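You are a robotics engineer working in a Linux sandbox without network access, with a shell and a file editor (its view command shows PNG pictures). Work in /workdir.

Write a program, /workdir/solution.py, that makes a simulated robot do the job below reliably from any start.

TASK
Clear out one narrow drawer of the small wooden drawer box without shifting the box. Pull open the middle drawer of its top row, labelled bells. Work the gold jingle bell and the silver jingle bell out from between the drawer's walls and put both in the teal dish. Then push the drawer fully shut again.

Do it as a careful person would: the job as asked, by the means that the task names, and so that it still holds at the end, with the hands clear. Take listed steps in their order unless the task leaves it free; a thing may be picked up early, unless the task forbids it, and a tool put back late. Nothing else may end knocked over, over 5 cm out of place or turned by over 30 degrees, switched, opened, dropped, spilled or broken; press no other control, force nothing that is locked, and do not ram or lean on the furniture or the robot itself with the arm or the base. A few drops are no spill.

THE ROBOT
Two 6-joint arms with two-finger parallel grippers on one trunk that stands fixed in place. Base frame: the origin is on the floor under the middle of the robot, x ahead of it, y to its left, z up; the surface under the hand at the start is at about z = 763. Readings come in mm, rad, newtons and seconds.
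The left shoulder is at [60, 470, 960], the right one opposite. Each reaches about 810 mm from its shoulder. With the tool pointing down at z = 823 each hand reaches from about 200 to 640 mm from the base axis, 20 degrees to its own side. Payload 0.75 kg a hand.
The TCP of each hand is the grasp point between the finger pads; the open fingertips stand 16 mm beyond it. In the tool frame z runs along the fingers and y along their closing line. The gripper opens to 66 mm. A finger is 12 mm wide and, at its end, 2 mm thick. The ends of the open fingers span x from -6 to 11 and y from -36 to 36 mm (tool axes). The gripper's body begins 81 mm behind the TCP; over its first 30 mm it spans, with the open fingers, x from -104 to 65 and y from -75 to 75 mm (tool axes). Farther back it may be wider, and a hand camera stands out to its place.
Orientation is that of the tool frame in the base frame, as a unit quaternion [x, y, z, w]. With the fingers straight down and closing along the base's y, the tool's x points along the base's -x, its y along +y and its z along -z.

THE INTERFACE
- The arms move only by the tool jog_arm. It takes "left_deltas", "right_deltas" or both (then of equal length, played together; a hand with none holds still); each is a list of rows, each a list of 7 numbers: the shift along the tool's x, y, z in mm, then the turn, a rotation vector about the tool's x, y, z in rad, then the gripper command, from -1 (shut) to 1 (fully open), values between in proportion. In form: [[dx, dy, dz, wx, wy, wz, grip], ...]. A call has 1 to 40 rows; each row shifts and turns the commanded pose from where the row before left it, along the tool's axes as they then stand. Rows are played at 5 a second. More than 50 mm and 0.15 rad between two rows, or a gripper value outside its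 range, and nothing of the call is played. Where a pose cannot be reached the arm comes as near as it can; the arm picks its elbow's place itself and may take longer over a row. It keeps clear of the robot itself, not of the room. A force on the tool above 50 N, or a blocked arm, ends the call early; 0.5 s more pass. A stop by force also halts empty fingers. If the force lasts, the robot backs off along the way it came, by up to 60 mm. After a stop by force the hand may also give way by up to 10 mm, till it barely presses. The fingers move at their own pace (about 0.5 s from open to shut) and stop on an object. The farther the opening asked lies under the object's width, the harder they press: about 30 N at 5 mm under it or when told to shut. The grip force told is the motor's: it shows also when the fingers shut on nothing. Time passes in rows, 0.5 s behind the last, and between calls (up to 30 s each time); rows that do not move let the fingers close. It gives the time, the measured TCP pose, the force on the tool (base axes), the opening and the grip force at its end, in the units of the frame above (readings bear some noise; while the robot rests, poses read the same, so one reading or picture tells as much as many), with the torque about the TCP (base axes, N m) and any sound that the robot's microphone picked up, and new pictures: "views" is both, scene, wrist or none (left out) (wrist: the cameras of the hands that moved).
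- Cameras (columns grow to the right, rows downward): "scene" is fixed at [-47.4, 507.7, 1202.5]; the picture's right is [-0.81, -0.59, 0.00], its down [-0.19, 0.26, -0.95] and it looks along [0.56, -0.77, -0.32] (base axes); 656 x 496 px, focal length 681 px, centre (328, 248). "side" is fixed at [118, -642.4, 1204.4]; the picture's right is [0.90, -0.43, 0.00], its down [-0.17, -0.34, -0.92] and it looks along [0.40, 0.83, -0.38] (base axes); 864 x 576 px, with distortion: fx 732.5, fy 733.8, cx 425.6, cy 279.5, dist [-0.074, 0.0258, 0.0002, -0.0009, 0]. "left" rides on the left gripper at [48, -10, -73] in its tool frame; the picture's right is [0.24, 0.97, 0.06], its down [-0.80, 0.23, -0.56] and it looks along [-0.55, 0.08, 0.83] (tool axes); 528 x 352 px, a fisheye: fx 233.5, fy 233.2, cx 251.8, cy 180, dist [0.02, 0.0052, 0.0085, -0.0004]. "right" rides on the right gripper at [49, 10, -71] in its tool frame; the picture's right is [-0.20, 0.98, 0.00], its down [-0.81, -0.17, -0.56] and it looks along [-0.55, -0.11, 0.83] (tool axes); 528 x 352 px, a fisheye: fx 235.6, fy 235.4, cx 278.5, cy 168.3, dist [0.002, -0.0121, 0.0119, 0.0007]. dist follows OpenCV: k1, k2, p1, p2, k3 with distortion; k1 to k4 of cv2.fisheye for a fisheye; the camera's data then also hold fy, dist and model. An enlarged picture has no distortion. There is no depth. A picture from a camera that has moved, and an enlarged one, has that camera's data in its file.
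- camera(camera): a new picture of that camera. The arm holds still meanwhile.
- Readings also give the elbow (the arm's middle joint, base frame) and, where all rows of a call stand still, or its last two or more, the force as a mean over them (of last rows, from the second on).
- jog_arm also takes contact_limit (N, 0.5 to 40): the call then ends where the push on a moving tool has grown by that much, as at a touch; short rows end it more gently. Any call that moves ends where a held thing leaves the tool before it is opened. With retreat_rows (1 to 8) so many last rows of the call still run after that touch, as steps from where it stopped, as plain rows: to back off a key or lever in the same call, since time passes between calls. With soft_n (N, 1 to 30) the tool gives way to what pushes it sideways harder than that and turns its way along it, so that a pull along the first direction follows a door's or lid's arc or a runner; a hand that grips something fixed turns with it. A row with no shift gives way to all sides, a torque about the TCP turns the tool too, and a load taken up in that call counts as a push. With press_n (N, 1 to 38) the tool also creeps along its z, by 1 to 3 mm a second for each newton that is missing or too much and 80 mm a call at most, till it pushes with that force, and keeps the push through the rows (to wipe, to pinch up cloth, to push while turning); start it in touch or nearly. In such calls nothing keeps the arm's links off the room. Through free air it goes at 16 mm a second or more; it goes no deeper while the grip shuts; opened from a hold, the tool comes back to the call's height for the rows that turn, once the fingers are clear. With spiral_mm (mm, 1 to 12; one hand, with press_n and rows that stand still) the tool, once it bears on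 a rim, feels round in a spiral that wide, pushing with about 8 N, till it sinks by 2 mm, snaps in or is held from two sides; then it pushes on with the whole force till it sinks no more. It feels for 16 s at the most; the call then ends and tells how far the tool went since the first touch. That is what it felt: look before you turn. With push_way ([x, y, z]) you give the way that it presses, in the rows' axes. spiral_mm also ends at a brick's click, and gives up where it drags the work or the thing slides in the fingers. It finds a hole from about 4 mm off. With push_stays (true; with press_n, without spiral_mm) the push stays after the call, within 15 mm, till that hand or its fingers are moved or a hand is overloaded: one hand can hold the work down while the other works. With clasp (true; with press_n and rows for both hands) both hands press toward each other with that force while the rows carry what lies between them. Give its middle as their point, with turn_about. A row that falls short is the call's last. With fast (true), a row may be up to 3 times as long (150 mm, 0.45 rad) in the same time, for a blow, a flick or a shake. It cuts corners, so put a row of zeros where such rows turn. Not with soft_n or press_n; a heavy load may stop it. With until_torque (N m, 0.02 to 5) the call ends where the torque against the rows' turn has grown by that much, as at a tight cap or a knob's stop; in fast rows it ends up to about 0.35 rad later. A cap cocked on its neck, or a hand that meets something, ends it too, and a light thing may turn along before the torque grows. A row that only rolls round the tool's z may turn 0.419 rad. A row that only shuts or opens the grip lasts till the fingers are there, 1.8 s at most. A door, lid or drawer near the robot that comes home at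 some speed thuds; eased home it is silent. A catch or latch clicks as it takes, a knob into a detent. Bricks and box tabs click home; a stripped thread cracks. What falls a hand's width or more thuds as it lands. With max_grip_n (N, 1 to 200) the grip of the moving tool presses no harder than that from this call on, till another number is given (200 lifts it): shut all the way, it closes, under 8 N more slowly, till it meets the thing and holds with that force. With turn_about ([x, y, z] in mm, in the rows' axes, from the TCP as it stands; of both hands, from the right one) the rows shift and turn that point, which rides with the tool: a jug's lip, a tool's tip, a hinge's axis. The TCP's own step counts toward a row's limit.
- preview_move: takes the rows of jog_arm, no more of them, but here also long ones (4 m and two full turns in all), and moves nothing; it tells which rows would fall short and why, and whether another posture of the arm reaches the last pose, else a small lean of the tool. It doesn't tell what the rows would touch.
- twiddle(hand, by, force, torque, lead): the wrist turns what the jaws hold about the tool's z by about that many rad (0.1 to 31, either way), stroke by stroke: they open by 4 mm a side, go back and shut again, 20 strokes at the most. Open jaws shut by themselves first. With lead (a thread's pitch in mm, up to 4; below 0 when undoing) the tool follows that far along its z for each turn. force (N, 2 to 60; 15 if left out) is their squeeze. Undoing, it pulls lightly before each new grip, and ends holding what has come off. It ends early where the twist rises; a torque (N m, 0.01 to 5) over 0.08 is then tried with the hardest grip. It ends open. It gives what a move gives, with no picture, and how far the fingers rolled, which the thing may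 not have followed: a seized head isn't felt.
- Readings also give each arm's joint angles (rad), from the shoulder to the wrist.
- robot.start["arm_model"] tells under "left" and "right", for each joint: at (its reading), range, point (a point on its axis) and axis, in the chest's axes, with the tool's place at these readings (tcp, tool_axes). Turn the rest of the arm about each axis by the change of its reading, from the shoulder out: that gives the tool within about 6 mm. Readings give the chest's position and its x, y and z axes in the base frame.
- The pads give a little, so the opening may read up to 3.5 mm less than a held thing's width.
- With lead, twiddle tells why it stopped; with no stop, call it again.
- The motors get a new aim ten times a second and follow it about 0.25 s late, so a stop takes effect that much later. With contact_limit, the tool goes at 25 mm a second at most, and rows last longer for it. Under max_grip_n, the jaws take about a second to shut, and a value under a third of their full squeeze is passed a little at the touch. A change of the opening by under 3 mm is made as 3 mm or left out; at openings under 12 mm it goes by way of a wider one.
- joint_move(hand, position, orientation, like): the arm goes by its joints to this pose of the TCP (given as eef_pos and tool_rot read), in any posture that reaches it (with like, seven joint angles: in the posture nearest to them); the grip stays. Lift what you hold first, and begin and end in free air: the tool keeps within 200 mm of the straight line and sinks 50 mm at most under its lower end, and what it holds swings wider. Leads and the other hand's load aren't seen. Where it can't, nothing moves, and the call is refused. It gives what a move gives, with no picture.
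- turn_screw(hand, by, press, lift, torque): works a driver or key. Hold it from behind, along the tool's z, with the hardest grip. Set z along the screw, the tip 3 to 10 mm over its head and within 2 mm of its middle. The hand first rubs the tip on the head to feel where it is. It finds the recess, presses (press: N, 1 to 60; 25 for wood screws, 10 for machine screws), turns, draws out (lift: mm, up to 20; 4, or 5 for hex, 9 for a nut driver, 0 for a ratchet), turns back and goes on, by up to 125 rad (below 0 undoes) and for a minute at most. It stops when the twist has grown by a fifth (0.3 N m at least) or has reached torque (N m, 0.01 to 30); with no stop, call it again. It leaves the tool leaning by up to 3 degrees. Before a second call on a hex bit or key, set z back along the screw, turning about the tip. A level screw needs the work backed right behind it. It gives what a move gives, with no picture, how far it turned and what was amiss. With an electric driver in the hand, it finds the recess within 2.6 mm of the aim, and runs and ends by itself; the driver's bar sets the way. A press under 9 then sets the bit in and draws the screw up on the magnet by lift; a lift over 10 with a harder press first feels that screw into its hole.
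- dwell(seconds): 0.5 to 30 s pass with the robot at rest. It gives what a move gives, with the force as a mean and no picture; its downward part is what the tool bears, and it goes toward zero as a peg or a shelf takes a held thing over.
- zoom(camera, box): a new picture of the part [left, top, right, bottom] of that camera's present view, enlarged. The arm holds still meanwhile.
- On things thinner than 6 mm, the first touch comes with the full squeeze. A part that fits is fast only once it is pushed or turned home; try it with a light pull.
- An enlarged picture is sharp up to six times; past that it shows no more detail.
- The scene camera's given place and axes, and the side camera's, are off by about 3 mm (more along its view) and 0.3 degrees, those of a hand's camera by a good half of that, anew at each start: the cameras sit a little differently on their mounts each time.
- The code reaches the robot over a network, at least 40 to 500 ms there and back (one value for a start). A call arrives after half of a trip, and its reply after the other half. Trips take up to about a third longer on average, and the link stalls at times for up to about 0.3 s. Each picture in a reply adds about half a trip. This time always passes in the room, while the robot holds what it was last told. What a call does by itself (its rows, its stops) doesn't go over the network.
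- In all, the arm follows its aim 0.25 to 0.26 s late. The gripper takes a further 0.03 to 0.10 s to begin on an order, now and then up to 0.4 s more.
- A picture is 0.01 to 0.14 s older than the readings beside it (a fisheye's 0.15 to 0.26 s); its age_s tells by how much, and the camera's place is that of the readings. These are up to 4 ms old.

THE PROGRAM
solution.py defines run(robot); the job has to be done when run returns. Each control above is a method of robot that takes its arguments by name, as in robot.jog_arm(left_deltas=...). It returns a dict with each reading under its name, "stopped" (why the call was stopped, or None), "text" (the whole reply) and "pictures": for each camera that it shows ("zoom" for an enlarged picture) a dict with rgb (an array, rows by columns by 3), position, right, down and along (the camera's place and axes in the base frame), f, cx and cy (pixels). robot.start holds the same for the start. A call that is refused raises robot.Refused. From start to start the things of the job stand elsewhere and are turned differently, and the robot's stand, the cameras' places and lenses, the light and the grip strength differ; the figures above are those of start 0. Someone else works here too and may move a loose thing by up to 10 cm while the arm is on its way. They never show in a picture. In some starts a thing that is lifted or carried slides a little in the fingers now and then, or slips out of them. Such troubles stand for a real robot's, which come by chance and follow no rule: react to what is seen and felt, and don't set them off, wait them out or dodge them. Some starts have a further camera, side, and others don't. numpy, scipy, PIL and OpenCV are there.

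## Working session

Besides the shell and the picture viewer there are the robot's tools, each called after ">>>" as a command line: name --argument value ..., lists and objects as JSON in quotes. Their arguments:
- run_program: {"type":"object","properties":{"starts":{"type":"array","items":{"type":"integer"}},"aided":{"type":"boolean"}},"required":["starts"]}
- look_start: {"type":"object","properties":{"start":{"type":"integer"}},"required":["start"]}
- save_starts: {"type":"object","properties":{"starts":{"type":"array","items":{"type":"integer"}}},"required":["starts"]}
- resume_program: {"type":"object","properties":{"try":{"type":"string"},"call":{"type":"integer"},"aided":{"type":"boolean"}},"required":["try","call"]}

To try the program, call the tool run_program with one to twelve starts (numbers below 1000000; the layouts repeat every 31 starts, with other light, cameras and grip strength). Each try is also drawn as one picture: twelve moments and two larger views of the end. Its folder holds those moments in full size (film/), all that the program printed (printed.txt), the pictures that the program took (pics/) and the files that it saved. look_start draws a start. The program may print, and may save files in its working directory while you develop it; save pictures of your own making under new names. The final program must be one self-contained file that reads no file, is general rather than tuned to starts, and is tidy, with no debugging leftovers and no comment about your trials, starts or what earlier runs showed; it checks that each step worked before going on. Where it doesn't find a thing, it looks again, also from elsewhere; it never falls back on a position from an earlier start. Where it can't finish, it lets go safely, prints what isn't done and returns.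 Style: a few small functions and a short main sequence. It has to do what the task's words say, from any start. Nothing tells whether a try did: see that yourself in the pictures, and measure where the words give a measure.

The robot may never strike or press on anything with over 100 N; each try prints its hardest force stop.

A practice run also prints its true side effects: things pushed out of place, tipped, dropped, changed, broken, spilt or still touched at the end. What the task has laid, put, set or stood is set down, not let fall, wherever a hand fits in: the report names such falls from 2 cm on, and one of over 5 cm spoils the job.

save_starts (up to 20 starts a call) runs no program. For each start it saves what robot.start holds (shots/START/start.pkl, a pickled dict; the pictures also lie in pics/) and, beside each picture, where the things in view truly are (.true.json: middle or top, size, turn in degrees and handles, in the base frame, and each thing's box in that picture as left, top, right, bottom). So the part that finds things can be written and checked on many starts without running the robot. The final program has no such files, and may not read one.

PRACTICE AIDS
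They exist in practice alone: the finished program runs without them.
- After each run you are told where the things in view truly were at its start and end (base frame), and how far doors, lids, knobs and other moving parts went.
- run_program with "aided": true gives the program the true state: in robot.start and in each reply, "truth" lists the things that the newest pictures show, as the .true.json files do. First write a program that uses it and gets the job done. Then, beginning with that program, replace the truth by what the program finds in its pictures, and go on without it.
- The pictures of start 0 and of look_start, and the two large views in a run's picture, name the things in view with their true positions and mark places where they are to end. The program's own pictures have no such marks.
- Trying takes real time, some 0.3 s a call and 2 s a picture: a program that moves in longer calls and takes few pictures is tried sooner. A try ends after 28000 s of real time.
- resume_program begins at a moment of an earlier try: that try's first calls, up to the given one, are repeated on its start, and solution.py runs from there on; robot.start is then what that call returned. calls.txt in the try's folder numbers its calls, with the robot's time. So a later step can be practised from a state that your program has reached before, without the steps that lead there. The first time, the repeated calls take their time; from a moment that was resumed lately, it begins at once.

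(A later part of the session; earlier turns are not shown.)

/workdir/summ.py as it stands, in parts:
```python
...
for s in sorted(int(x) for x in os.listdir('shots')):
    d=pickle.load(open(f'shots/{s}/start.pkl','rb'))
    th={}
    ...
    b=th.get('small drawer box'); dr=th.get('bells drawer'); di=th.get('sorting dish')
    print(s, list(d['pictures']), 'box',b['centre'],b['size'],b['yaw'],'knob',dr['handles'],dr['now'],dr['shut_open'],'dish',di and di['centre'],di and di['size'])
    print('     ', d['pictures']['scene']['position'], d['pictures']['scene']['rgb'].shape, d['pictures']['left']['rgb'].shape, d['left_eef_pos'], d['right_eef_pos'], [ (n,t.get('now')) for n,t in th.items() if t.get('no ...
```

```bash
cd /workdir; mkdir -p v; cat > mont.py <<'E'
import pickle, sys, numpy as np, cv2
def mont(ims, cols, w):
    out=[]
    h=None
    for lab,im in ims:
        hh=int(im.shape[0]*w/im.shape[1]); h=h or hh
        im=cv2.resize(im,(w,h),interpolation=cv2.INTER_AREA).copy()
        cv2.putText(im,str(lab),(5,20),0,0.7,(255,0,0),2); out.append(im)
    while len(out)%cols: out.append(np.zeros_like(out[0]))
    return np.vstack([np.hstack(out[i:i+cols]) for i in range(0,len(out),cols)])
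if __name__=='__main__':
    for cam in ['scene','side','left','right']:
        for k,r in enumerate([range(0,20),range(20,40)]):
            ims=[(s,pickle.load(open(f'shots/{s}/start.pkl','rb'))['pictures'][cam]['rgb']) for s in r]
            cv2.imwrite(f'v/m_{cam}{k}.png',mont(ims,5,400)[...,::-1])
E
python3 mont.py
```

```text
(no output)
```

View /workdir/v/m_scene0.png

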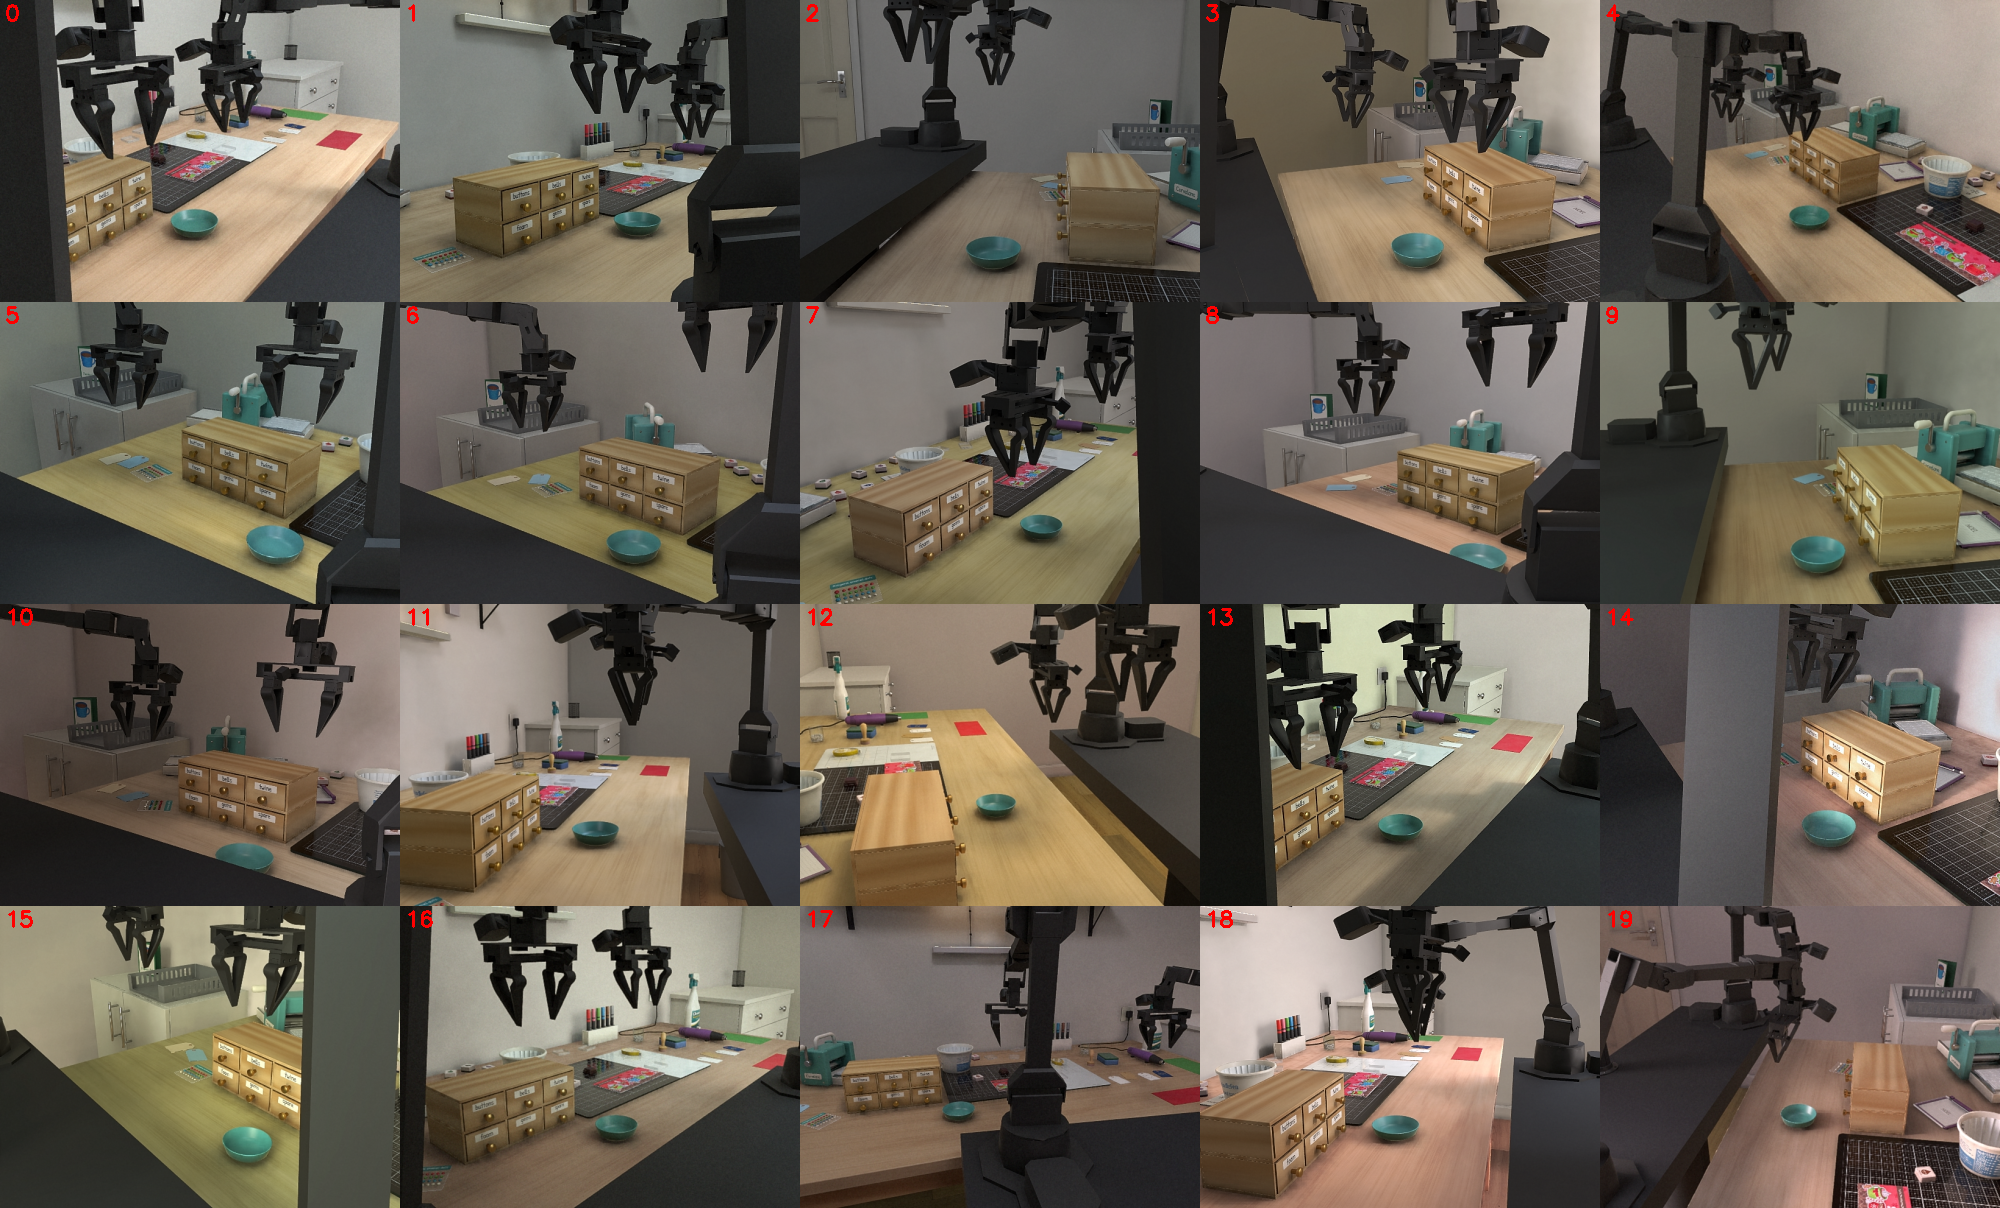

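View /workdir/v/m_left0.png

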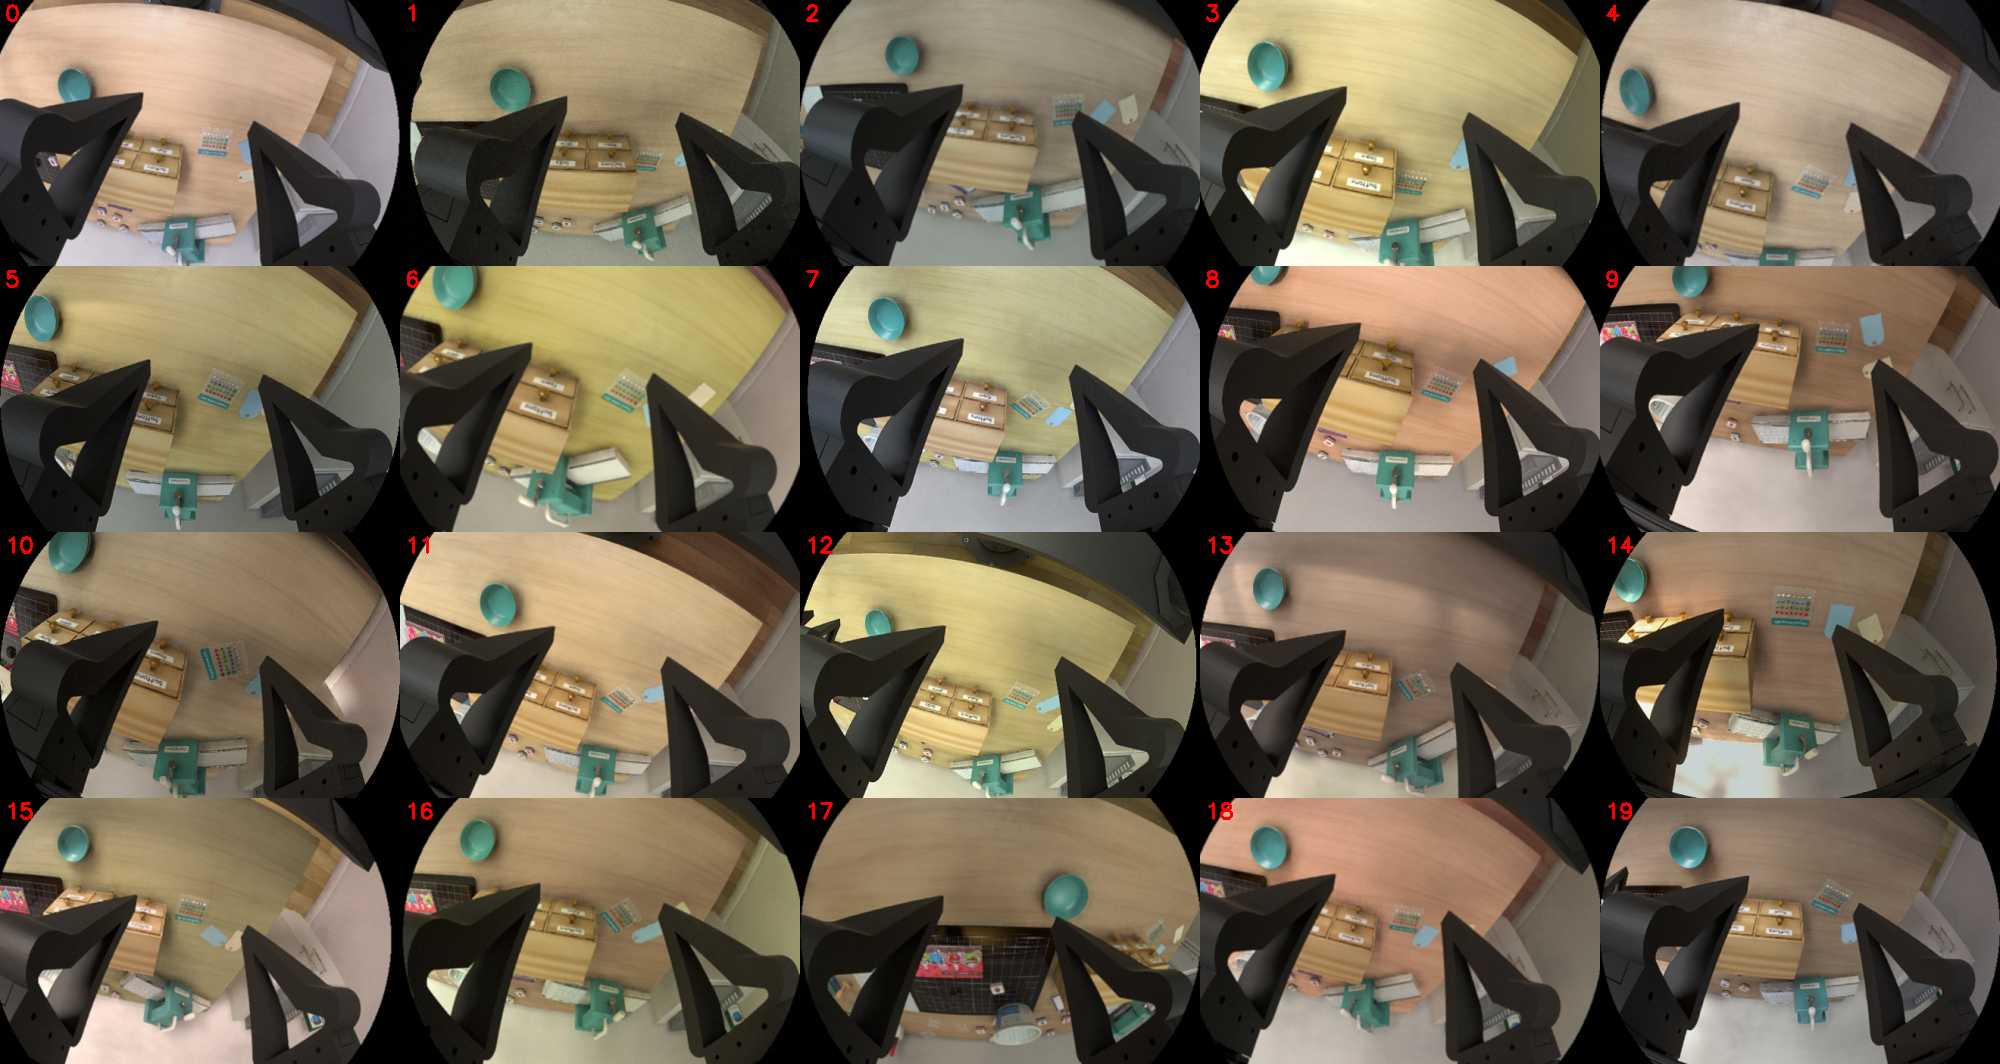

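```bash
cd /workdir; mkdir -p dev; cat > dev/base.py <<'E'
import numpy as np, cv2, pickle
from scipy.spatial.transform import Rotation as Rot

class Log:
    def __init__(s, robot):
        s.r=robot; s.log=[('start',{},robot.start)]; s.start=robot.start; s.Refused=robot.Refused
    def __getattr__(s,n):
        def f(**k):
            out=getattr(s.r,n)(**k); s.log.append((n,k,out)); return out
        return f
    def save(s): pickle.dump(s.log,open('log.pkl','wb'))

class Arm:
    def __init__(s,robot,name):
        s.robot=robot; s.name=name; s.last=robot.start
        s.p,s.R=s.pose(); s.grip=1.0
    def pose(s):
        return np.array(s.last[s.name+'_eef_pos'],float), Rot.from_quat(s.last[s.name+'_tool_rot']).as_matrix()
    def rows(s,p,R,step=30,turn=0.12,grip=None):
        rv=Rot.from_matrix(s.R.T@R).as_rotvec()
        n=int(max(1,np.ceil(np.linalg.norm(p-s.p)/step),np.ceil(np.linalg.norm(rv)/turn)))
        g=s.grip if grip is None else grip
        out=[];Rc=s.R
        for i in range(n):
            out.append([*map(float,Rc.T@(p-s.p)/n),*map(float,rv/n),float(g)]); Rc=Rc@Rot.from_rotvec(rv/n).as_matrix()
        return out
    def go(s,p=None,R=None,step=30,grip=None,hold=0,**k):
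        p=s.p if p is None else np.array(p,float); R=s.R if R is None else R
        rows=s.rows(p,R,step,grip=grip)
        if grip is not None: s.grip=grip
        rows+= [[0]*6+[s.grip]]*hold
        s.last=s.robot.jog_arm(**{s.name+'_deltas':rows},**k); s.p,s.R=p,R
        s.show(); return s.last
    def show(s):
        p,R=s.pose(); n=s.name; r=s.last
        print('t %.1f'%r['t'],n,'cmd',s.p.round(1),'err',(p-s.p).round(1),'rot',np.degrees(Rot.from_matrix(R@s.R.T).as_rotvec()).round(1),'F',r[n+'_ft_force'],'gap',r[n+'_finger_gap'],r[n+'_grasp_force'],r['stopped'])
DOWN=np.diag([-1.,1,-1])
def ori(pitch=0,yaw=0,roll=0):
    return Rot.from_euler('z',yaw,degrees=True).as_matrix()@Rot.from_euler('y',-pitch,degrees=True).as_matrix()@DOWN@Rot.from_euler('z',roll,degrees=True).as_matrix()
def truth(r):
    t=r['truth']
    if isinstance(t,dict): t=t.get('things',t)
    return {x['name']:x for x in t}
E
cat dev/base.py > solution.py; cat >> solution.py <<'E'
def run(robot):
    robot=Log(robot)
    try: main(robot)
    finally: robot.save()
def main(robot):
    print(robot.start['truth'])
    T=truth(robot.start)
    k=np.array(T['bells drawer']['handles'][0])
    a=Arm(robot,'left'); b=Arm(robot,'right')
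    r=robot.zoom(camera='scene',box=[80,40,320,280]); print(r['text'], {k:v for k,v in r['pictures']['zoom'].items() if k!='rgb'}, r['pictures']['zoom']['rgb'].shape)
    b.go([280,-350,1050])
    for i in range(3): a.go()
    print(a.last['text'])
    a.go(k+[-150,0,90],ori(20))
    for i in range(2): a.go()
    r=robot.camera(camera='left'); print(r['text'])
    r=robot.zoom(camera='left',box=[130,60,400,300]); print(r['text'], {k:v for k,v in r['pictures']['zoom'].items() if k!='rgb'}, r['pictures']['zoom']['rgb'].shape)
    r=robot.zoom(camera='left',box=[0,0,528,352]); print(r['text'], {k:v for k,v in r['pictures']['zoom'].items() if k!='rgb'}, r['pictures']['zoom']['rgb'].shape)
    a.go(k+[-90,0,90],ori(45),views='both')
    a.go(k+[-90,0,90],ori(45),grip=-1,hold=3,views='both')
    r=robot.zoom(camera='left',box=[100,0,420,240]); print(r['text'], {k:v for k,v in r['pictures']['zoom'].items() if k!='rgb'}, r['pictures']['zoom']['rgb'].shape)
    print(robot.preview_move(left_deltas=[[0,0,500,0,0,0,1]]))
    for d in [1,1,1,1,1,-1,-1,-1,-1,-1]:
        a.go(a.p+[0,2*d,0])
    for d in [1,1,1,1,1,-1,-1,-1,-1,-1]:
        a.go(a.p+[0,0,2*d])
    for d in [1,1,1,1,1,-1,-1,-1,-1,-1]:
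        a.go(a.p+[2*d,0,0])
E
```

```text
(no output)
```

>>> run_program --starts '[0]' --aided true

```text
start 0: the program ran to its end; ended at 36 s after 45 calls; force stops 0; side effects: none; picture: runs/003_start0/film.png
truly, at the start (base frame, mm): bells drawer middle [592.0, 27.0, 847.0], slid to 0.0 (shut 0.0, open 95.0); sorting dish middle [423.0, -119.0, 775.0], turned -132.0 degrees; small drawer box middle [601.0, 27.0, 827.0], turned -88.0 degrees; twine spool middle [571.0, -50.0, 850.0], turned -88.0 degrees; twine drawer middle [595.0, -66.0, 847.0], slid to 0.0 (shut 0.0, open 95.0); buttons drawer middle [589.0, 120.0, 847.0], slid to 0.0 (shut 0.0, open 95.0); spare drawer middle [595.0, -66.0, 786.0], slid to 0.0 (shut 0.0, open 95.0); enamel dot backing film middle [506.0, 242.0, 763.0], turned -85.0 degrees; gems drawer middle [592.0, 27.0, 786.0], slid to 0.0 (shut 0.0, open 95.0); foam drawer middle [589.0, 120.0, 786.0], slid to 0.0 (shut 0.0, open 95.0); blue pulpboard tag middle [512.0, 345.0, 764.0], turned -54.0 degrees
truly, at the end (base frame, mm): bells drawer middle [592.0, 27.0, 847.0], slid to 0.0 (shut 0.0, open 95.0); sorting dish middle [423.0, -119.0, 775.0], turned -132.0 degrees; small drawer box middle [601.0, 27.0, 827.0], turned -88.0 degrees; twine spool middle [571.0, -50.0, 850.0], turned -88.0 degrees; buttons drawer middle [589.0, 120.0, 847.0], slid to 0.0 (shut 0.0, open 95.0); twine drawer middle [595.0, -66.0, 847.0], slid to 0.0 (shut 0.0, open 95.0); gems drawer middle [592.0, 27.0, 786.0], slid to 0.0 (shut 0.0, open 95.0); foam drawer middle [589.0, 120.0, 786.0], slid to 0.0 (shut 0.0, open 95.0); spare drawer middle [595.0, -66.0, 786.0], slid to 0.0 (shut 0.0, open 95.0); small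 enamel dot middle [486.0, 212.0, 765.0], turned -85.0 degrees; small enamel dot middle [498.0, 213.0, 765.0], turned -85.0 degrees; small enamel dot middle [486.0, 221.0, 765.0], turned -85.0 degrees; small enamel dot middle [509.0, 214.0, 765.0], turned -85.0 degrees; small enamel dot middle [497.0, 222.0, 765.0], turned -85.0 degrees; small enamel dot middle [521.0, 215.0, 765.0], turned -85.0 degrees; small enamel dot middle [485.0, 230.0, 765.0], turned -85.0 degrees
truly, parts that move: bells drawer slides from 0 (shut) to 95 (open) mm: 0 at the start, 0 to 0 on the way, 0 at the end; twine drawer slides from 0 (shut) to 95 (open) mm: 0 at the start, 0 to 0 on the way, 0 at the end; buttons drawer slides from 0 (shut) to 95 (open) mm: 0 at the start, 0 to 0 on the way, 0 at the end; spare drawer slides from 0 (shut) to 95 (open) mm: 0 at the start, 0 to 0 on the way, 0 at the end; gems drawer slides from 0 (shut) to 95 (open) mm: 0 at the start, 0 to 0 on the way, 0 at the end; foam drawer slides from 0 (shut) to 95 (open) mm: 0 at the start, 0 to 0 on the way, 0 at the end; stamp press lid turns from 0 (shut) to 186 (open) degrees: -1.2 at the start, -1.2 to -1.2 on the way, -1.2 at the end
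5.1, -4.2] gap 0.0 20.7 None
t 19.2 left cmd [428.  27. 938.] err [ 0.4  2.7 -1.8] rot [ 0.3 -0.   0.2] F [-8.2, 16.8, -3.0] gap 0.0 21.0 None
t 19.9 left cmd [428.  25. 938.] err [0.5 2.6 1.9] rot [ 0.  -0.2  0.3] F [-8.7, 21.0, -1.1] gap 0.0 20.9 None
t 20.7 left cmd [428.  25. 940.] err [0.4 1.7 1.6] rot [-0.  -0.2  0.1] F [-9.4, 19.6, -2.3] gap 0.0 20.7 None
t 21.5 left cmd [428.  25. 942.] err [ 0.2  2.  -0.5] rot [ 0.1 -0.1  0. ] F [-8.0, 17.6, -2.1] gap 0.0 21.1 None
t 22.3 left cmd [428.  25. 944.] err [ 0.5  1.6 -0.8] rot [ 0.2 -0.1  0.1] F [-8.6, 18.2, -2.3] gap 0.0 20.4 None
t 23.1 left cmd [428.  25. 946.] err [ 0.4  1.8 -2.3] rot [ 0.3 -0.   0.1] F [-6.6, 17.5, -2.8] gap 0.0 21.3 None
t 23.9 left cmd [428.  25. 948.] err [ 0.3  2.1 -4.4] rot [ 0.5 -0.   0.1] F [-7.6, 15.3, -3.5] gap 0.0 21.2 None
t 24.6 left cmd [428.  25. 946.] err [ 0.6  2.  -2. ] rot [ 0.4 -0.   0. ] F [-7.7, 16.1, -1.5] gap 0.0 20.4 None
t 25.5 left cmd [428.  25. 944.] err [0.6 1.9 0. ] rot [ 0.3 -0.   0.1] F [-2.3, 6.9, 1.2] gap 0.0 20.6 None
t 26.3 left cmd [428.  25. 942.] err [0.8 1.6 2.2] rot [ 0.1 -0.1  0.3] F [-1.1, 1.7, 3.0] gap 0.0 20.3 None
t 27.1 left cmd [428.  25. 940.] err [0.9 1.  4.7] rot [-0.1 -0.2  0.2] F [-0.6, 2.7, 3.9] gap 0.0 20.7 None
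t 27.9 left cmd [428.  25. 938.] err [0.9 0.2 6.8] rot [-0.4 -0.3  0.2] F [0.1, -1.1, 4.7] gap 0.0 20.2 None
t 28.7 left cmd [430.  25. 938.] err [-0.7  0.2  4.6] rot [-0.2 -0.2  0.3] F [-4.6, 7.0, 2.7] gap 0.0 20.6 None
t 29.4 left cmd [432.  25. 938.] err [-2.   0.6  3.4] rot [-0.  -0.2  0.1] F [-8.7, 16.6, 0.4] gap 0.0 20.6 None
t 30.2 left cmd [434.  25. 938.] err [-2.   2.   2.3] rot [ 0.2 -0.2  0.2] F [-10.6, 19.0, 0.2] gap 0.0 20.6 None
t 31.0 left cmd [436.  25. 938.] err [-2.2  1.4  2.6] rot [ 0.2 -0.2  0.2] F [-10.9, 18.2, -1.0] gap 0.0 21.3 None
t 31.8 left cmd [438.  25. 938.] err [-2.1  2.   2.7] rot [ 0.2 -0.2  0.2] F [-11.4, 18.9, -0.1] gap 0.0 20.8 None
t 32.6 left cmd [436.  25. 938.] err [-0.1  1.9  2.7] rot [ 0.2 -0.2  0.2] F [-8.0, 15.2, -0.4] gap 0.0 21.0 None
t 33.4 left cmd [434.  25. 938.] err [1.5 1.5 2.7] rot [ 0.2 -0.2  0.2] F [-3.5, 6.5, 2.3] gap 0.0 20.9 None
t 34.2 left cmd [432.  25. 938.] err [ 1.4 -0.2  2.5] rot [-0.  -0.2  0.1] F [3.6, -6.4, 3.4] gap 0.0 20.8 None
t 35.0 left cmd [430.  25. 938.] err [ 1.8 -0.5  1.5] rot [-0.1 -0.   0.2] F [5.0, -8.6, 4.7] gap 0.0 20.7 None
t 35.8 left cmd [428.  25. 938.] err [ 1.7  0.2 -1.3] rot [ 0.3 -0.   0.2] F [6.3, -10.8, 3.4] gap 0.0 20.9 None
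```

```bash
cd /workdir; ls -R runs/003_start0; cut -c1-600 runs/003_start0/printed.txt | head -70; head -20 runs/003_start0/calls.txt
```

```text
runs/003_start0:
calls.txt
film
film.png
log.pkl
pics
printed.txt
solution.py

runs/003_start0/film:
00_0s.png
01_6s.png
02_6s.png
03_10s.png
04_12s.png
05_17s.png
06_17s.png
07_22s.png
08_28s.png
09_33s.png
10_33s.png
11_36s.png

runs/003_start0/pics:
000_left.json
000_left.png
000_right.json
000_right.png
000_scene.json
000_scene.png
000_side.json
000_side.png
001_zoom.json
001_zoom.png
010_left.json
010_left.png
011_zoom.json
011_zoom.png
012_zoom.json
012_zoom.png
013_left.json
013_left.png
013_scene.json
013_scene.png
014_left.json
014_left.png
014_scene.json
014_scene.png
015_zoom.json
015_zoom.png
[{'name': 'bells drawer', 'centre': [592.0, 27.0, 847.0], 'handles': [[518.0, 25.0, 848.0]], 'moves': 'slides', 'axis': [-1.0, -0.03, 0.0], 'now': 0.0, 'shut_open': [0.0, 95.0]}, {'name': 'sorting dish', 'centre': [423.0, -119.0, 775.0], 'size': [100.0, 97.0, 25.0], 'yaw': -132.0, 'tilt': 0, 'foot_top_z': [763.0, 788.0]}, {'name': 'small drawer box', 'centre': [601.0, 27.0, 827.0], 'size': [284.0, 135.0, 128.0], 'yaw': -88.0, 'tilt': 0, 'foot_top_z': [763.0, 891.0]}, {'name': 'twine spool', 'centre': [571.0, -50.0, 850.0], 'size': [32.0, 32.0, 32.0], 'yaw': -88.0, 'tilt': 0, 'foot_top_z': [834
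2.07 times; it has an f, cx and cy of its own {'position': array([ -47.4,  507.7, 1202.5]), 'right': array([-0.8092, -0.5875,  0.    ]), 'down': array([-0.1876,  0.2583, -0.9477]), 'along': array([ 0.5568, -0.7669, -0.3192]), 'f': 1408.2, 'cx': 592.5, 'cy': 429.9, 'age_s': 0.03} (496, 656, 3)
t 2.3 right cmd [ 280. -350. 1050.] err [ 1.8  3.6 -0.9] rot [0.3 0.5 0.1] F [11.2, 7.1, 4.8] gap 65.9 0.2 None
t 3.1 left cmd [ 318.8  153.5 1052.4] err [ 0.   0.1 -0.1] rot [0.  0.1 0. ] F [-4.9, 6.4, -5.8] gap 65.9 0.1 None
t 3.9 left cmd [ 318.8  153.5 1052.4] err [0.  0.1 0. ] rot [0.  0.1 0. ] F [-4.3, 5.7, -5.5] gap 65.9 0.0 None
t 4.7 left cmd [ 318.8  153.5 1052.4] err [0.  0.1 0. ] rot [0.  0.1 0. ] F [-5.3, 5.6, -5.5] gap 65.9 0.1 None
t: 4.7
left_eef_pos: [318.8, 153.6, 1052.4]
left_tool_rot: [0.001, 1.0, 0.004, -0.005]
left_ft_force: [-5.3, 5.6, -5.5]
left_mean force: [-5.2, 6.18, -5.5]
left_moment: [-0.3, -0.32, 0.01]
left_finger_gap: 65.9
left_grasp_force: 0.1
left_joint angles: [0.883, 0.178, 0.0, 1.37, 0.003, 1.609, 0.881]
left_elbow: [131.0, 384.0, 1245.1]
right_eef_pos: [281.9, -347.4, 1048.9]
right_tool_rot: [-0.001, 1.0, -0.002, -0.009]
right_ft_force: [11.0, 8.0, 3.6]
right_mean force: [10.6, 7.69, 3.54]
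right_moment: [0.06, -0.3, 0.0]
right_finger_gap: 65.9
right_grasp_force: 0.1
right_joint angles: [0.501, -0.337, 0.0, 1.955, 0.005, 1.541, 0.499]
right_elbow: [21.9, -491.0, 1262.9]
left joints allow a turn about the tool's z of: [3.84, -2.094]
chest position: [0.1, -0.0, 960.1]
chest axes: [[1.0, 0.0, 0.0], [0.0, 1.0, 0.0], [0.0, 0.0, 1.0]]
t 6.5 left cmd [368.  25. 938.] err [-1.8  3.5  2.3] rot [0.3 0.5 0.1] F [-10.3, 20.1, -2.6] gap 65.9 0.1 None
t 7.2 left cmd [368.  25. 938.] err [-1.3  2.5  1.7] rot [0.3 0.3 0.2] F [-10.5, 19.8, -2.8] gap 65.9 0.0 None
t 8.0 left cmd [368.  25. 938.] err [-1.3  2.5  1.7] rot [0.3 0.3 0.2] F [-9.5, 20.8, -2.2] gap 65.9 0.1 None
taken
1.58 times; it has an f, cx and cy of its own {'position': array([297.6,  16.8, 992. ]), 'right': array([-0.2042,  0.97  , -0.1319]), 'down': array([0.5636, 0.2267, 0.7943]), 'along': array([ 0.8003,  0.0879, -0.593 ]), 'f': 368.4, 'cx': 231.4, 'cy': 263.8, 'age_s': 0.178} (528, 528, 3)
0.53 times; it has an f, cx and cy of its own {'position': array([297.6,  16.8, 992. ]), 'right': array([-0.2042,  0.97  , -0.1319]), 'down': array([0.5636, 0.2267, 0.7943]), 'along': array([ 0.8003,  0.0879, -0.593 ]), 'f': 123.1, 'cx': 263.8, 'cy': 263.8, 'age_s': 0.165} (528, 528, 3)
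t 9.8 left cmd [428.  25. 938.] err [0.3 0.4 7.7] rot [-0.7  0.3  0.5] F [0.9, -2.4, 6.2] gap 65.9 0.2 None
t 11.6 left cmd [428.  25. 938.] err [1.1 0.2 7.3] rot [-0.6 -0.4  0.2] F [2.6, -4.9, 5.1] gap 0.0 20.7 None
1.09 times; it has an f, cx and cy of its own {'position': array([344.3,  14.5, 962.5]), 'right': array([-0.1306,  0.9667, -0.2203]), 'down': array([0.1636, 0.2402, 0.9568]), 'along': array([ 0.9779,  0.0889, -0.1894]), 'f': 255.3, 'cx': 244.4, 'cy': 375.4, 'age_s': 0.182} (528, 528, 3)
{'stopped': None, 'text': 'left hand would fall short: row 1 (row 1: joint 2 at its end (1 is at the shoulder); short by 271.0 mm and 0.0 rad; no clear posture reaches the last pose from here)', 'left hand would fall short': 'row 1 (row 1: joint 2 at its end (1 is at the shoulder); short by 271.0 mm and 0.0 rad; no clear posture reaches the last pose from here)', 'truth': [{'name': 'bells drawer', 'centre': [592.0, 27.0, 847.0], 'handles': [[518.0, 25.0, 848.0]], 'moves': 'slides', 'axis': [-1.0, -0.03, 0.0], 'now': 0.0, 'shut_open': [0.0, 95.0]}, {'name': 'sorting dish', 'centre': [423.0, -11
t 12.7 left cmd [428.  27. 938.] err [ 0.2 -0.3  3.4] rot [-0.1 -0.2  0.2] F [3.9, -8.6, 5.1] gap 0.0 20.7 None
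t 13.5 left cmd [428.  29. 938.] err [-0.4 -1.1  0.9] rot [ 0.2 -0.   0.2] F [3.9, -10.4, 4.2] gap 0.0 21.0 None
t 14.3 left cmd [428.  31. 938.] err [-0.4 -1.2 -2. ] rot [0.4 0.1 0. ] F [5.4, -12.5, 3.0] gap 0.0 20.6 None
t 15.1 left cmd [428.  33. 938.] err [-1.  -1.7 -5.7] rot [0.7 0.2 0.1] F [7.6, -14.9, 2.2] gap 0.0 21.3 None
t 15.9 left cmd [428.  35. 938.] err [-1.  -1.5 -8.9] rot [1.  0.3 0. ] F [7.7, -16.6, 0.8] gap 0.0 21.2 None
t 16.7 left cmd [428.  33. 938.] err [-1.   0.6 -9. ] rot [1.  0.3 0. ] F [2.3, -5.5, -2.0] gap 0.0 21.4 None
t 17.5 left cmd [428.  31. 938.] err [-0.5  2.2 -8. ] rot [0.8 0.3 0.1] F [-4.8, 12.4, -3.8] gap 0.0 20.9 None
t 18.3 left cmd [428.  29. 938.] err [-0.1  1.9 -3.9] rot [0.5 0.1 0.1] F [-6.7, 15.1, -4.2] gap 0.0 20.7 None
t 19.2 left cmd [428.  27. 938.] err [ 0.4  2.7 -1.8] rot [ 0.3 -0.   0.2] F [-8.2, 16.8, -3.0] gap 0.0 21.0 None
t 19.9 left cmd [428.  25. 938.] err [0.5 2.6 1.9] rot [ 0.  -0.2  0.3] F [-8.7, 21.0, -1.1] gap 0.0 20.9 None
t 20.7 left cmd [428.  25. 940.] err [0.4 1.7 1.6] rot [-0.  -0.2  0.1] F [-9.4, 19.6, -2.3] gap 0.0 20.7 None
t 21.5 left cmd [428.  25. 942.] err [ 0.2  2.  -0.5] rot [ 0.1 -0.1  0. ] F [-8.0, 17.6, -2.1] gap 0.0 21.1 None
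t 22.3 left cmd [428.  25. 944.] err [ 0.5  1.6 -0.8] rot [ 0.2 -0.1  0.1] F [-8.6, 18.2, -2.3] gap 0.0 20.4 None
t 23.1 left cmd [428.  25. 946.] err [ 0.4  1.8 -2.3] rot [ 0.3 -0.   0.1] F [-6.6, 17.5, -2.8] gap 0.0 21.3 None
t 23.9 left cmd [428.  25. 948.] err [ 0.3  2.1 -4.4] rot [ 0.5 -0.   0.1] F [-7.6, 15.3, -3.5] gap 0.0 21.2 None
t 24.6 left cmd [428.  25. 946.] err [ 0.6  2.  -2. ] rot [ 0.4 -0.   0. ] F [-7.7, 16.1, -1.5] gap 0.0 20.4 None
t 25.5 left cmd [428.  25. 944.] err [0.6 1.9 0. ] rot [ 0.3 -0.   0.1] F [-2.3, 6.9, 1.2] gap 0.0 20.6 None
t 26.3 left cmd [428.  25. 942.] err [0.8 1.6 2.2] rot [ 0.1 -0.1  0.3] F [-1.1, 1.7, 3.0] gap 0.0 20.3 None
t 27.1 left cmd [428.  25. 940.] err [0.9 1.  4.7] rot [-0.1 -0.2  0.2] F [-0.6, 2.7, 3.9] gap 0.0 20.7 None
t 27.9 left cmd [428.  25. 938.] err [0.9 0.2 6.8] rot [-0.4 -0.3  0.2] F [0.1, -1.1, 4.7] gap 0.0 20.2 None
t 28.7 left cmd [430.  25. 938.] err [-0.7  0.2  4.6] rot [-0.2 -0.2  0.3] F [-4.6, 7.0, 2.7] gap 0.0 20.6 None
t 29.4 left cmd [432.  25. 938.] err [-2.   0.6  3.4] rot [-0.  -0.2  0.1] F [-8.7, 16.6, 0.4] gap 0.0 20.6 None
t 30.2 left cmd [434.  25. 938.] err [-2.   2.   2.3] rot [ 0.2 -0.2  0.2] F [-10.6, 19.0, 0.2] gap 0.0 20.6 None
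t 31.0 left cmd [436.  25. 938.] err [-2.2  1.4  2.6] rot [ 0.2 -0.2  0.2] F [-10.9, 18.2, -1.0] gap 0.0 21.3 None
t 31.8 left cmd [438.  25. 938.] err [-2.1  2.   2.7] rot [ 0.2 -0.2  0.2] F [-11.4, 18.9, -0.1] gap 0.0 20.8 None
t 32.6 left cmd [436.  25. 938.] err [-0.1  1.9  2.7] rot [ 0.2 -0.2  0.2] F [-8.0, 15.2, -0.4] gap 0.0 21.0 None
t 33.4 left cmd [434.  25. 938.] err [1.5 1.5 2.7] rot [ 0.2 -0.2  0.2] F [-3.5, 6.5, 2.3] gap 0.0 20.9 None
t 34.2 left cmd [432.  25. 938.] err [ 1.4 -0.2  2.5] rot [-0.  -0.2  0.1] F [3.6, -6.4, 3.4] gap 0.0 20.8 None
t 35.0 left cmd [430.  25. 938.] err [ 1.8 -0.5  1.5] rot [-0.1 -0.   0.2] F [5.0, -8.6, 4.7] gap 0.0 20.7 None
t 35.8 left cmd [428.  25. 938.] err [ 1.7  0.2 -1.3] rot [ 0.3 -0.   0.2] F [6.3, -10.8, 3.4] gap 0.0 20.9 None
1 0.1 s zoom
2 2.3 s jog_arm
3 3.1 s jog_arm
4 3.9 s jog_arm
5 4.7 s jog_arm
6 6.5 s jog_arm
7 7.2 s jog_arm
8 8.0 s jog_arm
9 8.1 s camera
10 8.2 s zoom
11 8.3 s zoom
12 9.8 s jog_arm
13 11.6 s jog_arm
14 11.8 s zoom
15 11.9 s preview_move
16 12.7 s jog_arm
17 13.5 s jog_arm
18 14.3 s jog_arm
19 15.1 s jog_arm
20 15.9 s jog_arm
```

View /workdir/runs/003_start0/film.png

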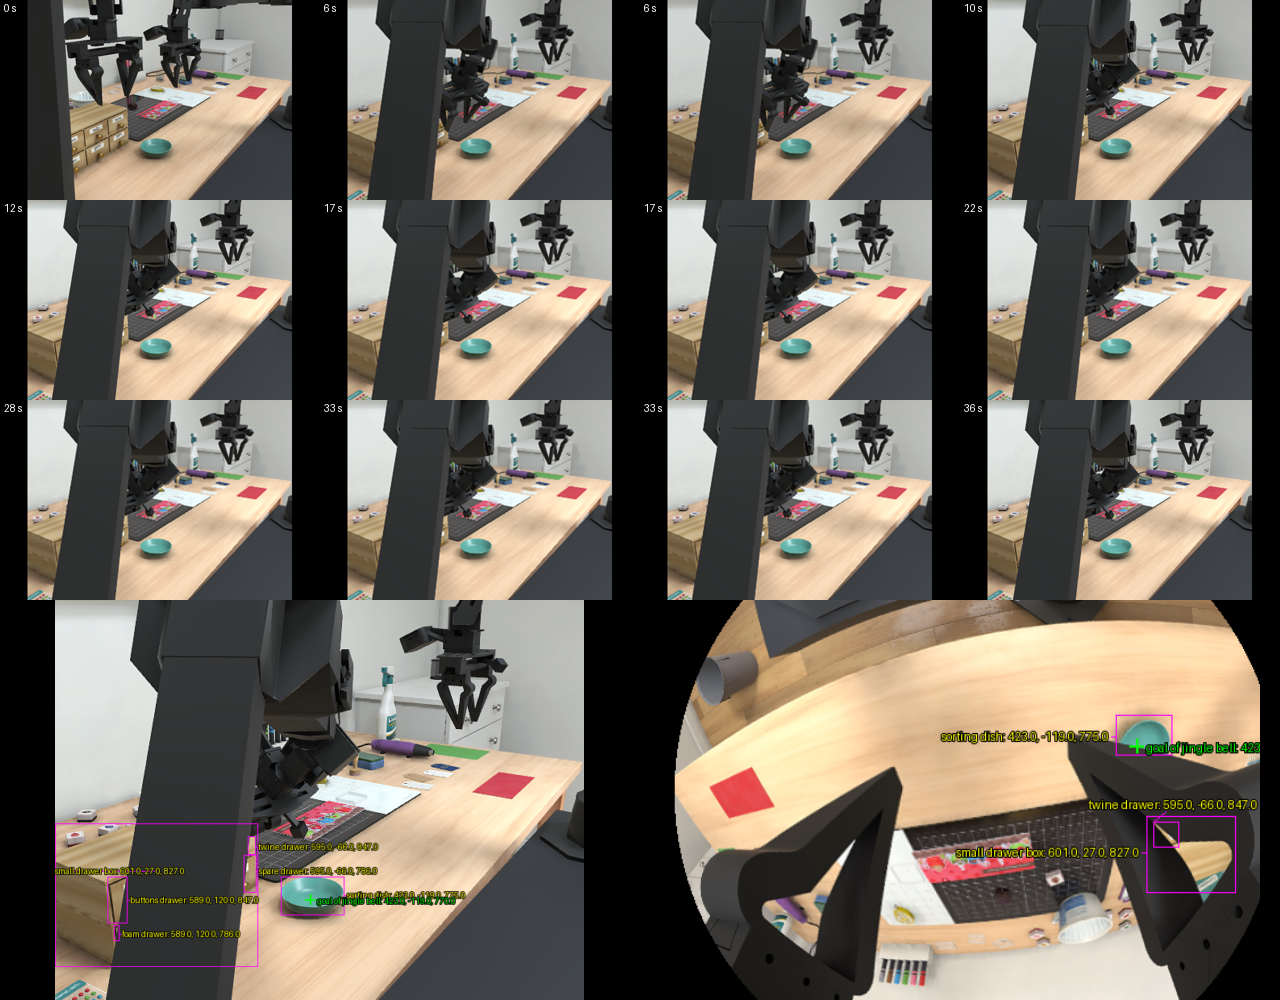

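```bash
cd /workdir; cat > cat.py <<'E'
import sys, cv2, numpy as np, os
# cat.py out cols height files...
out,cols,H=sys.argv[1],int(sys.argv[2]),int(sys.argv[3])
ims=[]
for f in sys.argv[4:]:
    im=cv2.imread(f); im=cv2.resize(im,(int(im.shape[1]*H/im.shape[0]),H),interpolation=cv2.INTER_AREA if H<im.shape[0] else cv2.INTER_CUBIC)
    cv2.putText(im,os.path.basename(f)[:-4],(3,14),0,0.5,(0,0,255),1); ims.append(im)
rows=[np.hstack(ims[i:i+cols]) for i in range(0,len(ims),cols)]
W=max(r.shape[1] for r in rows)
cv2.imwrite(out,np.vstack([np.pad(r,((0,0),(0,W-r.shape[1]),(0,0))) for r in rows]))
E
P=runs/003_start0/pics; python3 cat.py v/a.png 3 500 $P/001_zoom.png $P/011_zoom.png $P/012_zoom.png $P/010_left.png $P/014_left.png $P/015_zoom.png
```

```text
(no output)
```

View /workdir/v/a.png

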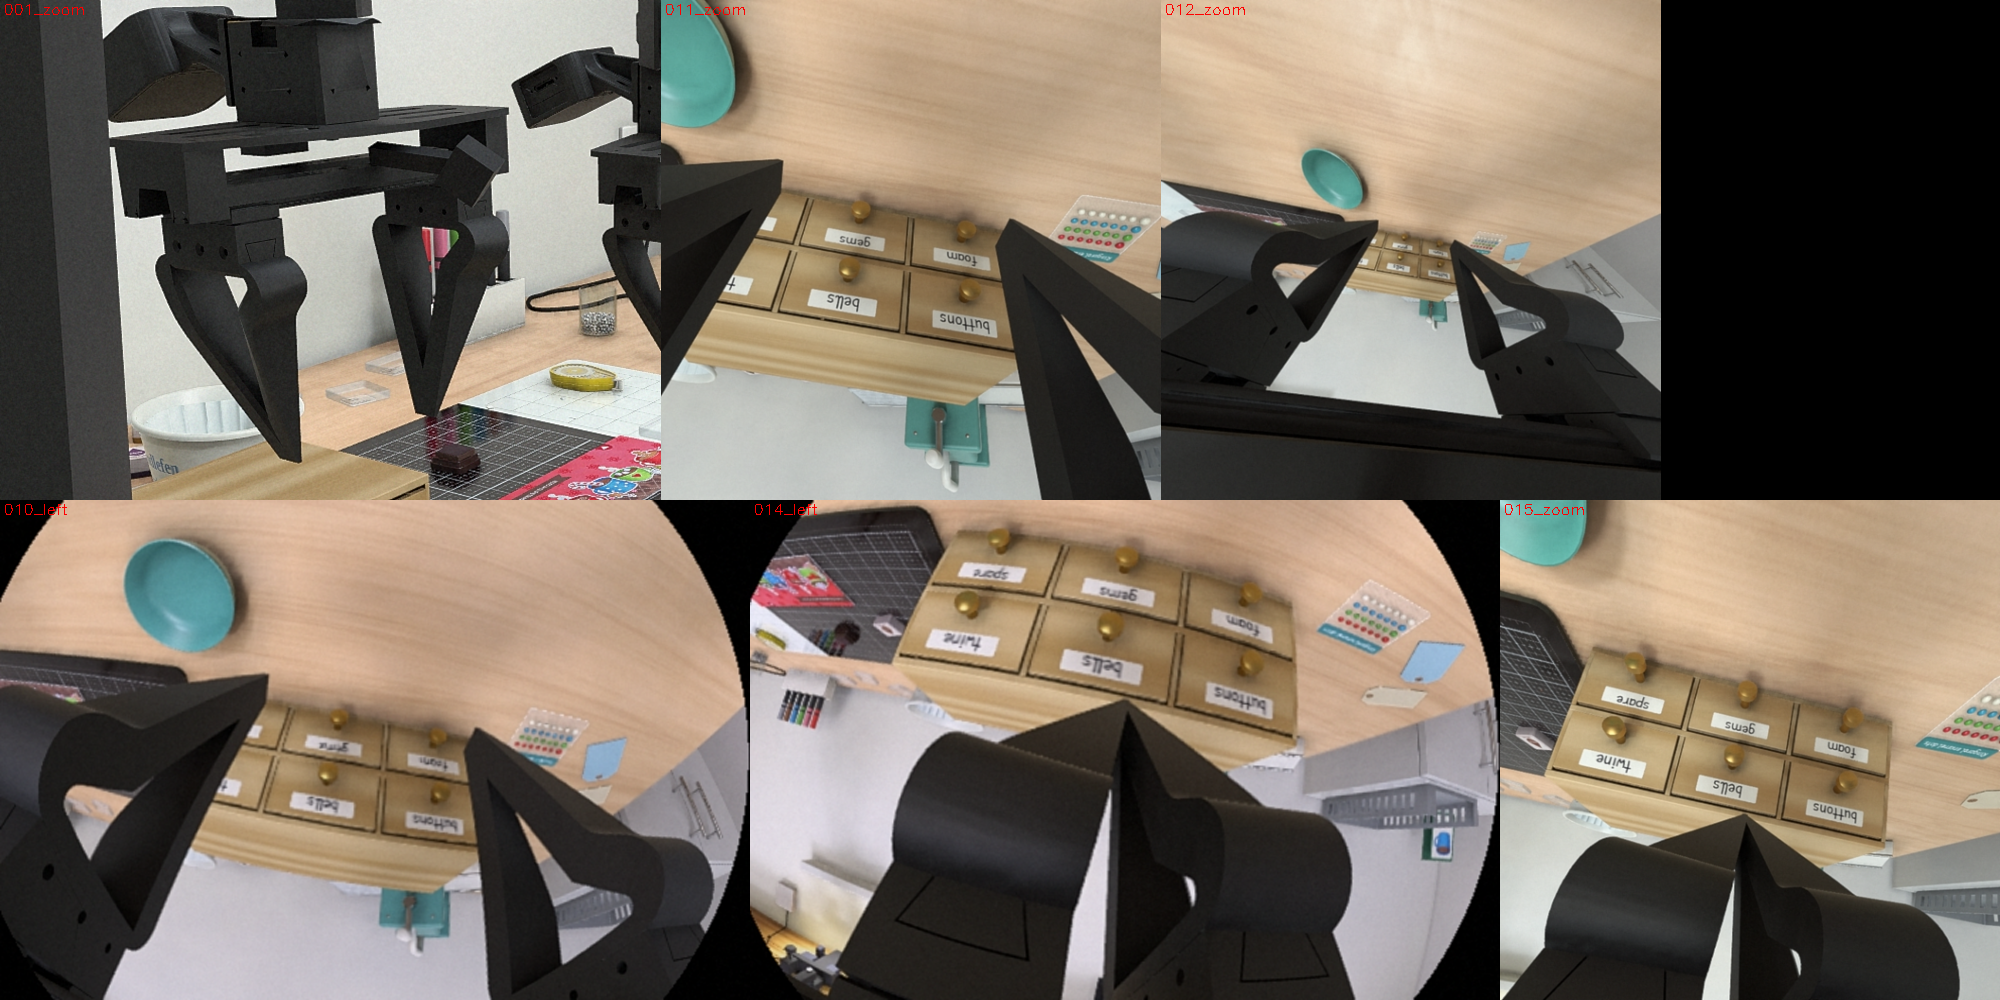

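```bash
cd /workdir; cat >> dev/base.py <<'E'
def cam_axes(c): return np.array([c['right'],c['down'],c['along']],float).T
def to_px(c,X):
    X=np.atleast_2d(X); fy=c.get('fy',c['f']); m=c.get('model')
    if m=='fisheye':
        r=np.hypot(X[:,0],X[:,1])+1e-9; t=np.arctan2(r,X[:,2]); k=c['dist']
        u=X[:,:2]*(t*(1+k[0]*t**2+k[1]*t**4+k[2]*t**6+k[3]*t**8)/r)[:,None]
    else:
        u=X[:,:2]/X[:,2:]
        if m:
            k=c['dist']; x,y=u.T; r2=x*x+y*y; g=1+k[0]*r2+k[1]*r2**2+k[4]*r2**3
            u=np.c_[x*g+2*k[2]*x*y+k[3]*(r2+2*x*x), y*g+k[2]*(r2+2*y*y)+2*k[3]*x*y]
    return u*[c['f'],fy]+[c['cx'],c['cy']]
def project(c,P): return to_px(c,(np.atleast_2d(P)-c['position'])@cam_axes(c))
def zoom_at(robot,name,c,P,half):
    u=project(c,P)[0]; h,w=c['rgb'].shape[:2]
    return robot.zoom(camera=name,box=[int(max(0,u[0]-half)),int(max(0,u[1]-half)),int(min(w,u[0]+half)),int(min(h,u[1]+half))])
E
cat dev/base.py > solution.py; cat >> solution.py <<'E'
def run(robot):
    robot=Log(robot)
    try: main(robot)
    finally: robot.save()
def main(robot):
    T=truth(robot.start); side=robot.start['pictures']['side']; scene=robot.start['pictures']['scene']
    k=np.array(T['bells drawer']['handles'][0])
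    a=Arm(robot,'left'); b=Arm(robot,'right')
    for nm,c in (('side',side),('scene',scene)):
        zoom_at(robot,nm,c,k+[0,0,-25],110)
        zoom_at(robot,nm,c,k+[0,-93,0],45)
    a.go([300,350,1050],grip=-1)
    p=np.array([350,-200,scene['position'][2]-30]); d=p-scene['position']; yaw=np.degrees(np.arctan2(d[1],d[0]))
    for y,g in ((yaw-90,1),(yaw,1),(yaw,0),(yaw,-1)):
        b.go(p,ori(0,y),grip=g,hold=3); zoom_at(robot,'scene',scene,p+[0,0,50],100)
    b.go([280,-350,1050],ori())
    for off,o in (([-90,0,90],ori(45)),([-90,0,60],ori(55)),([-90,80,60],ori(50,-30)),([-90,-50,60],ori(50,20)),([-60,0,90],ori(20)),([-150,0,120],ori(35))):
        a.go(k+off,o,hold=3,views='wrist'); c=a.last['pictures']['left']
        zoom_at(robot,'left',c,k+[15,0,-20],150)
        zoom_at(robot,'left',c,k+[15,0,-20],70)
E
```

```text
(no output)
```

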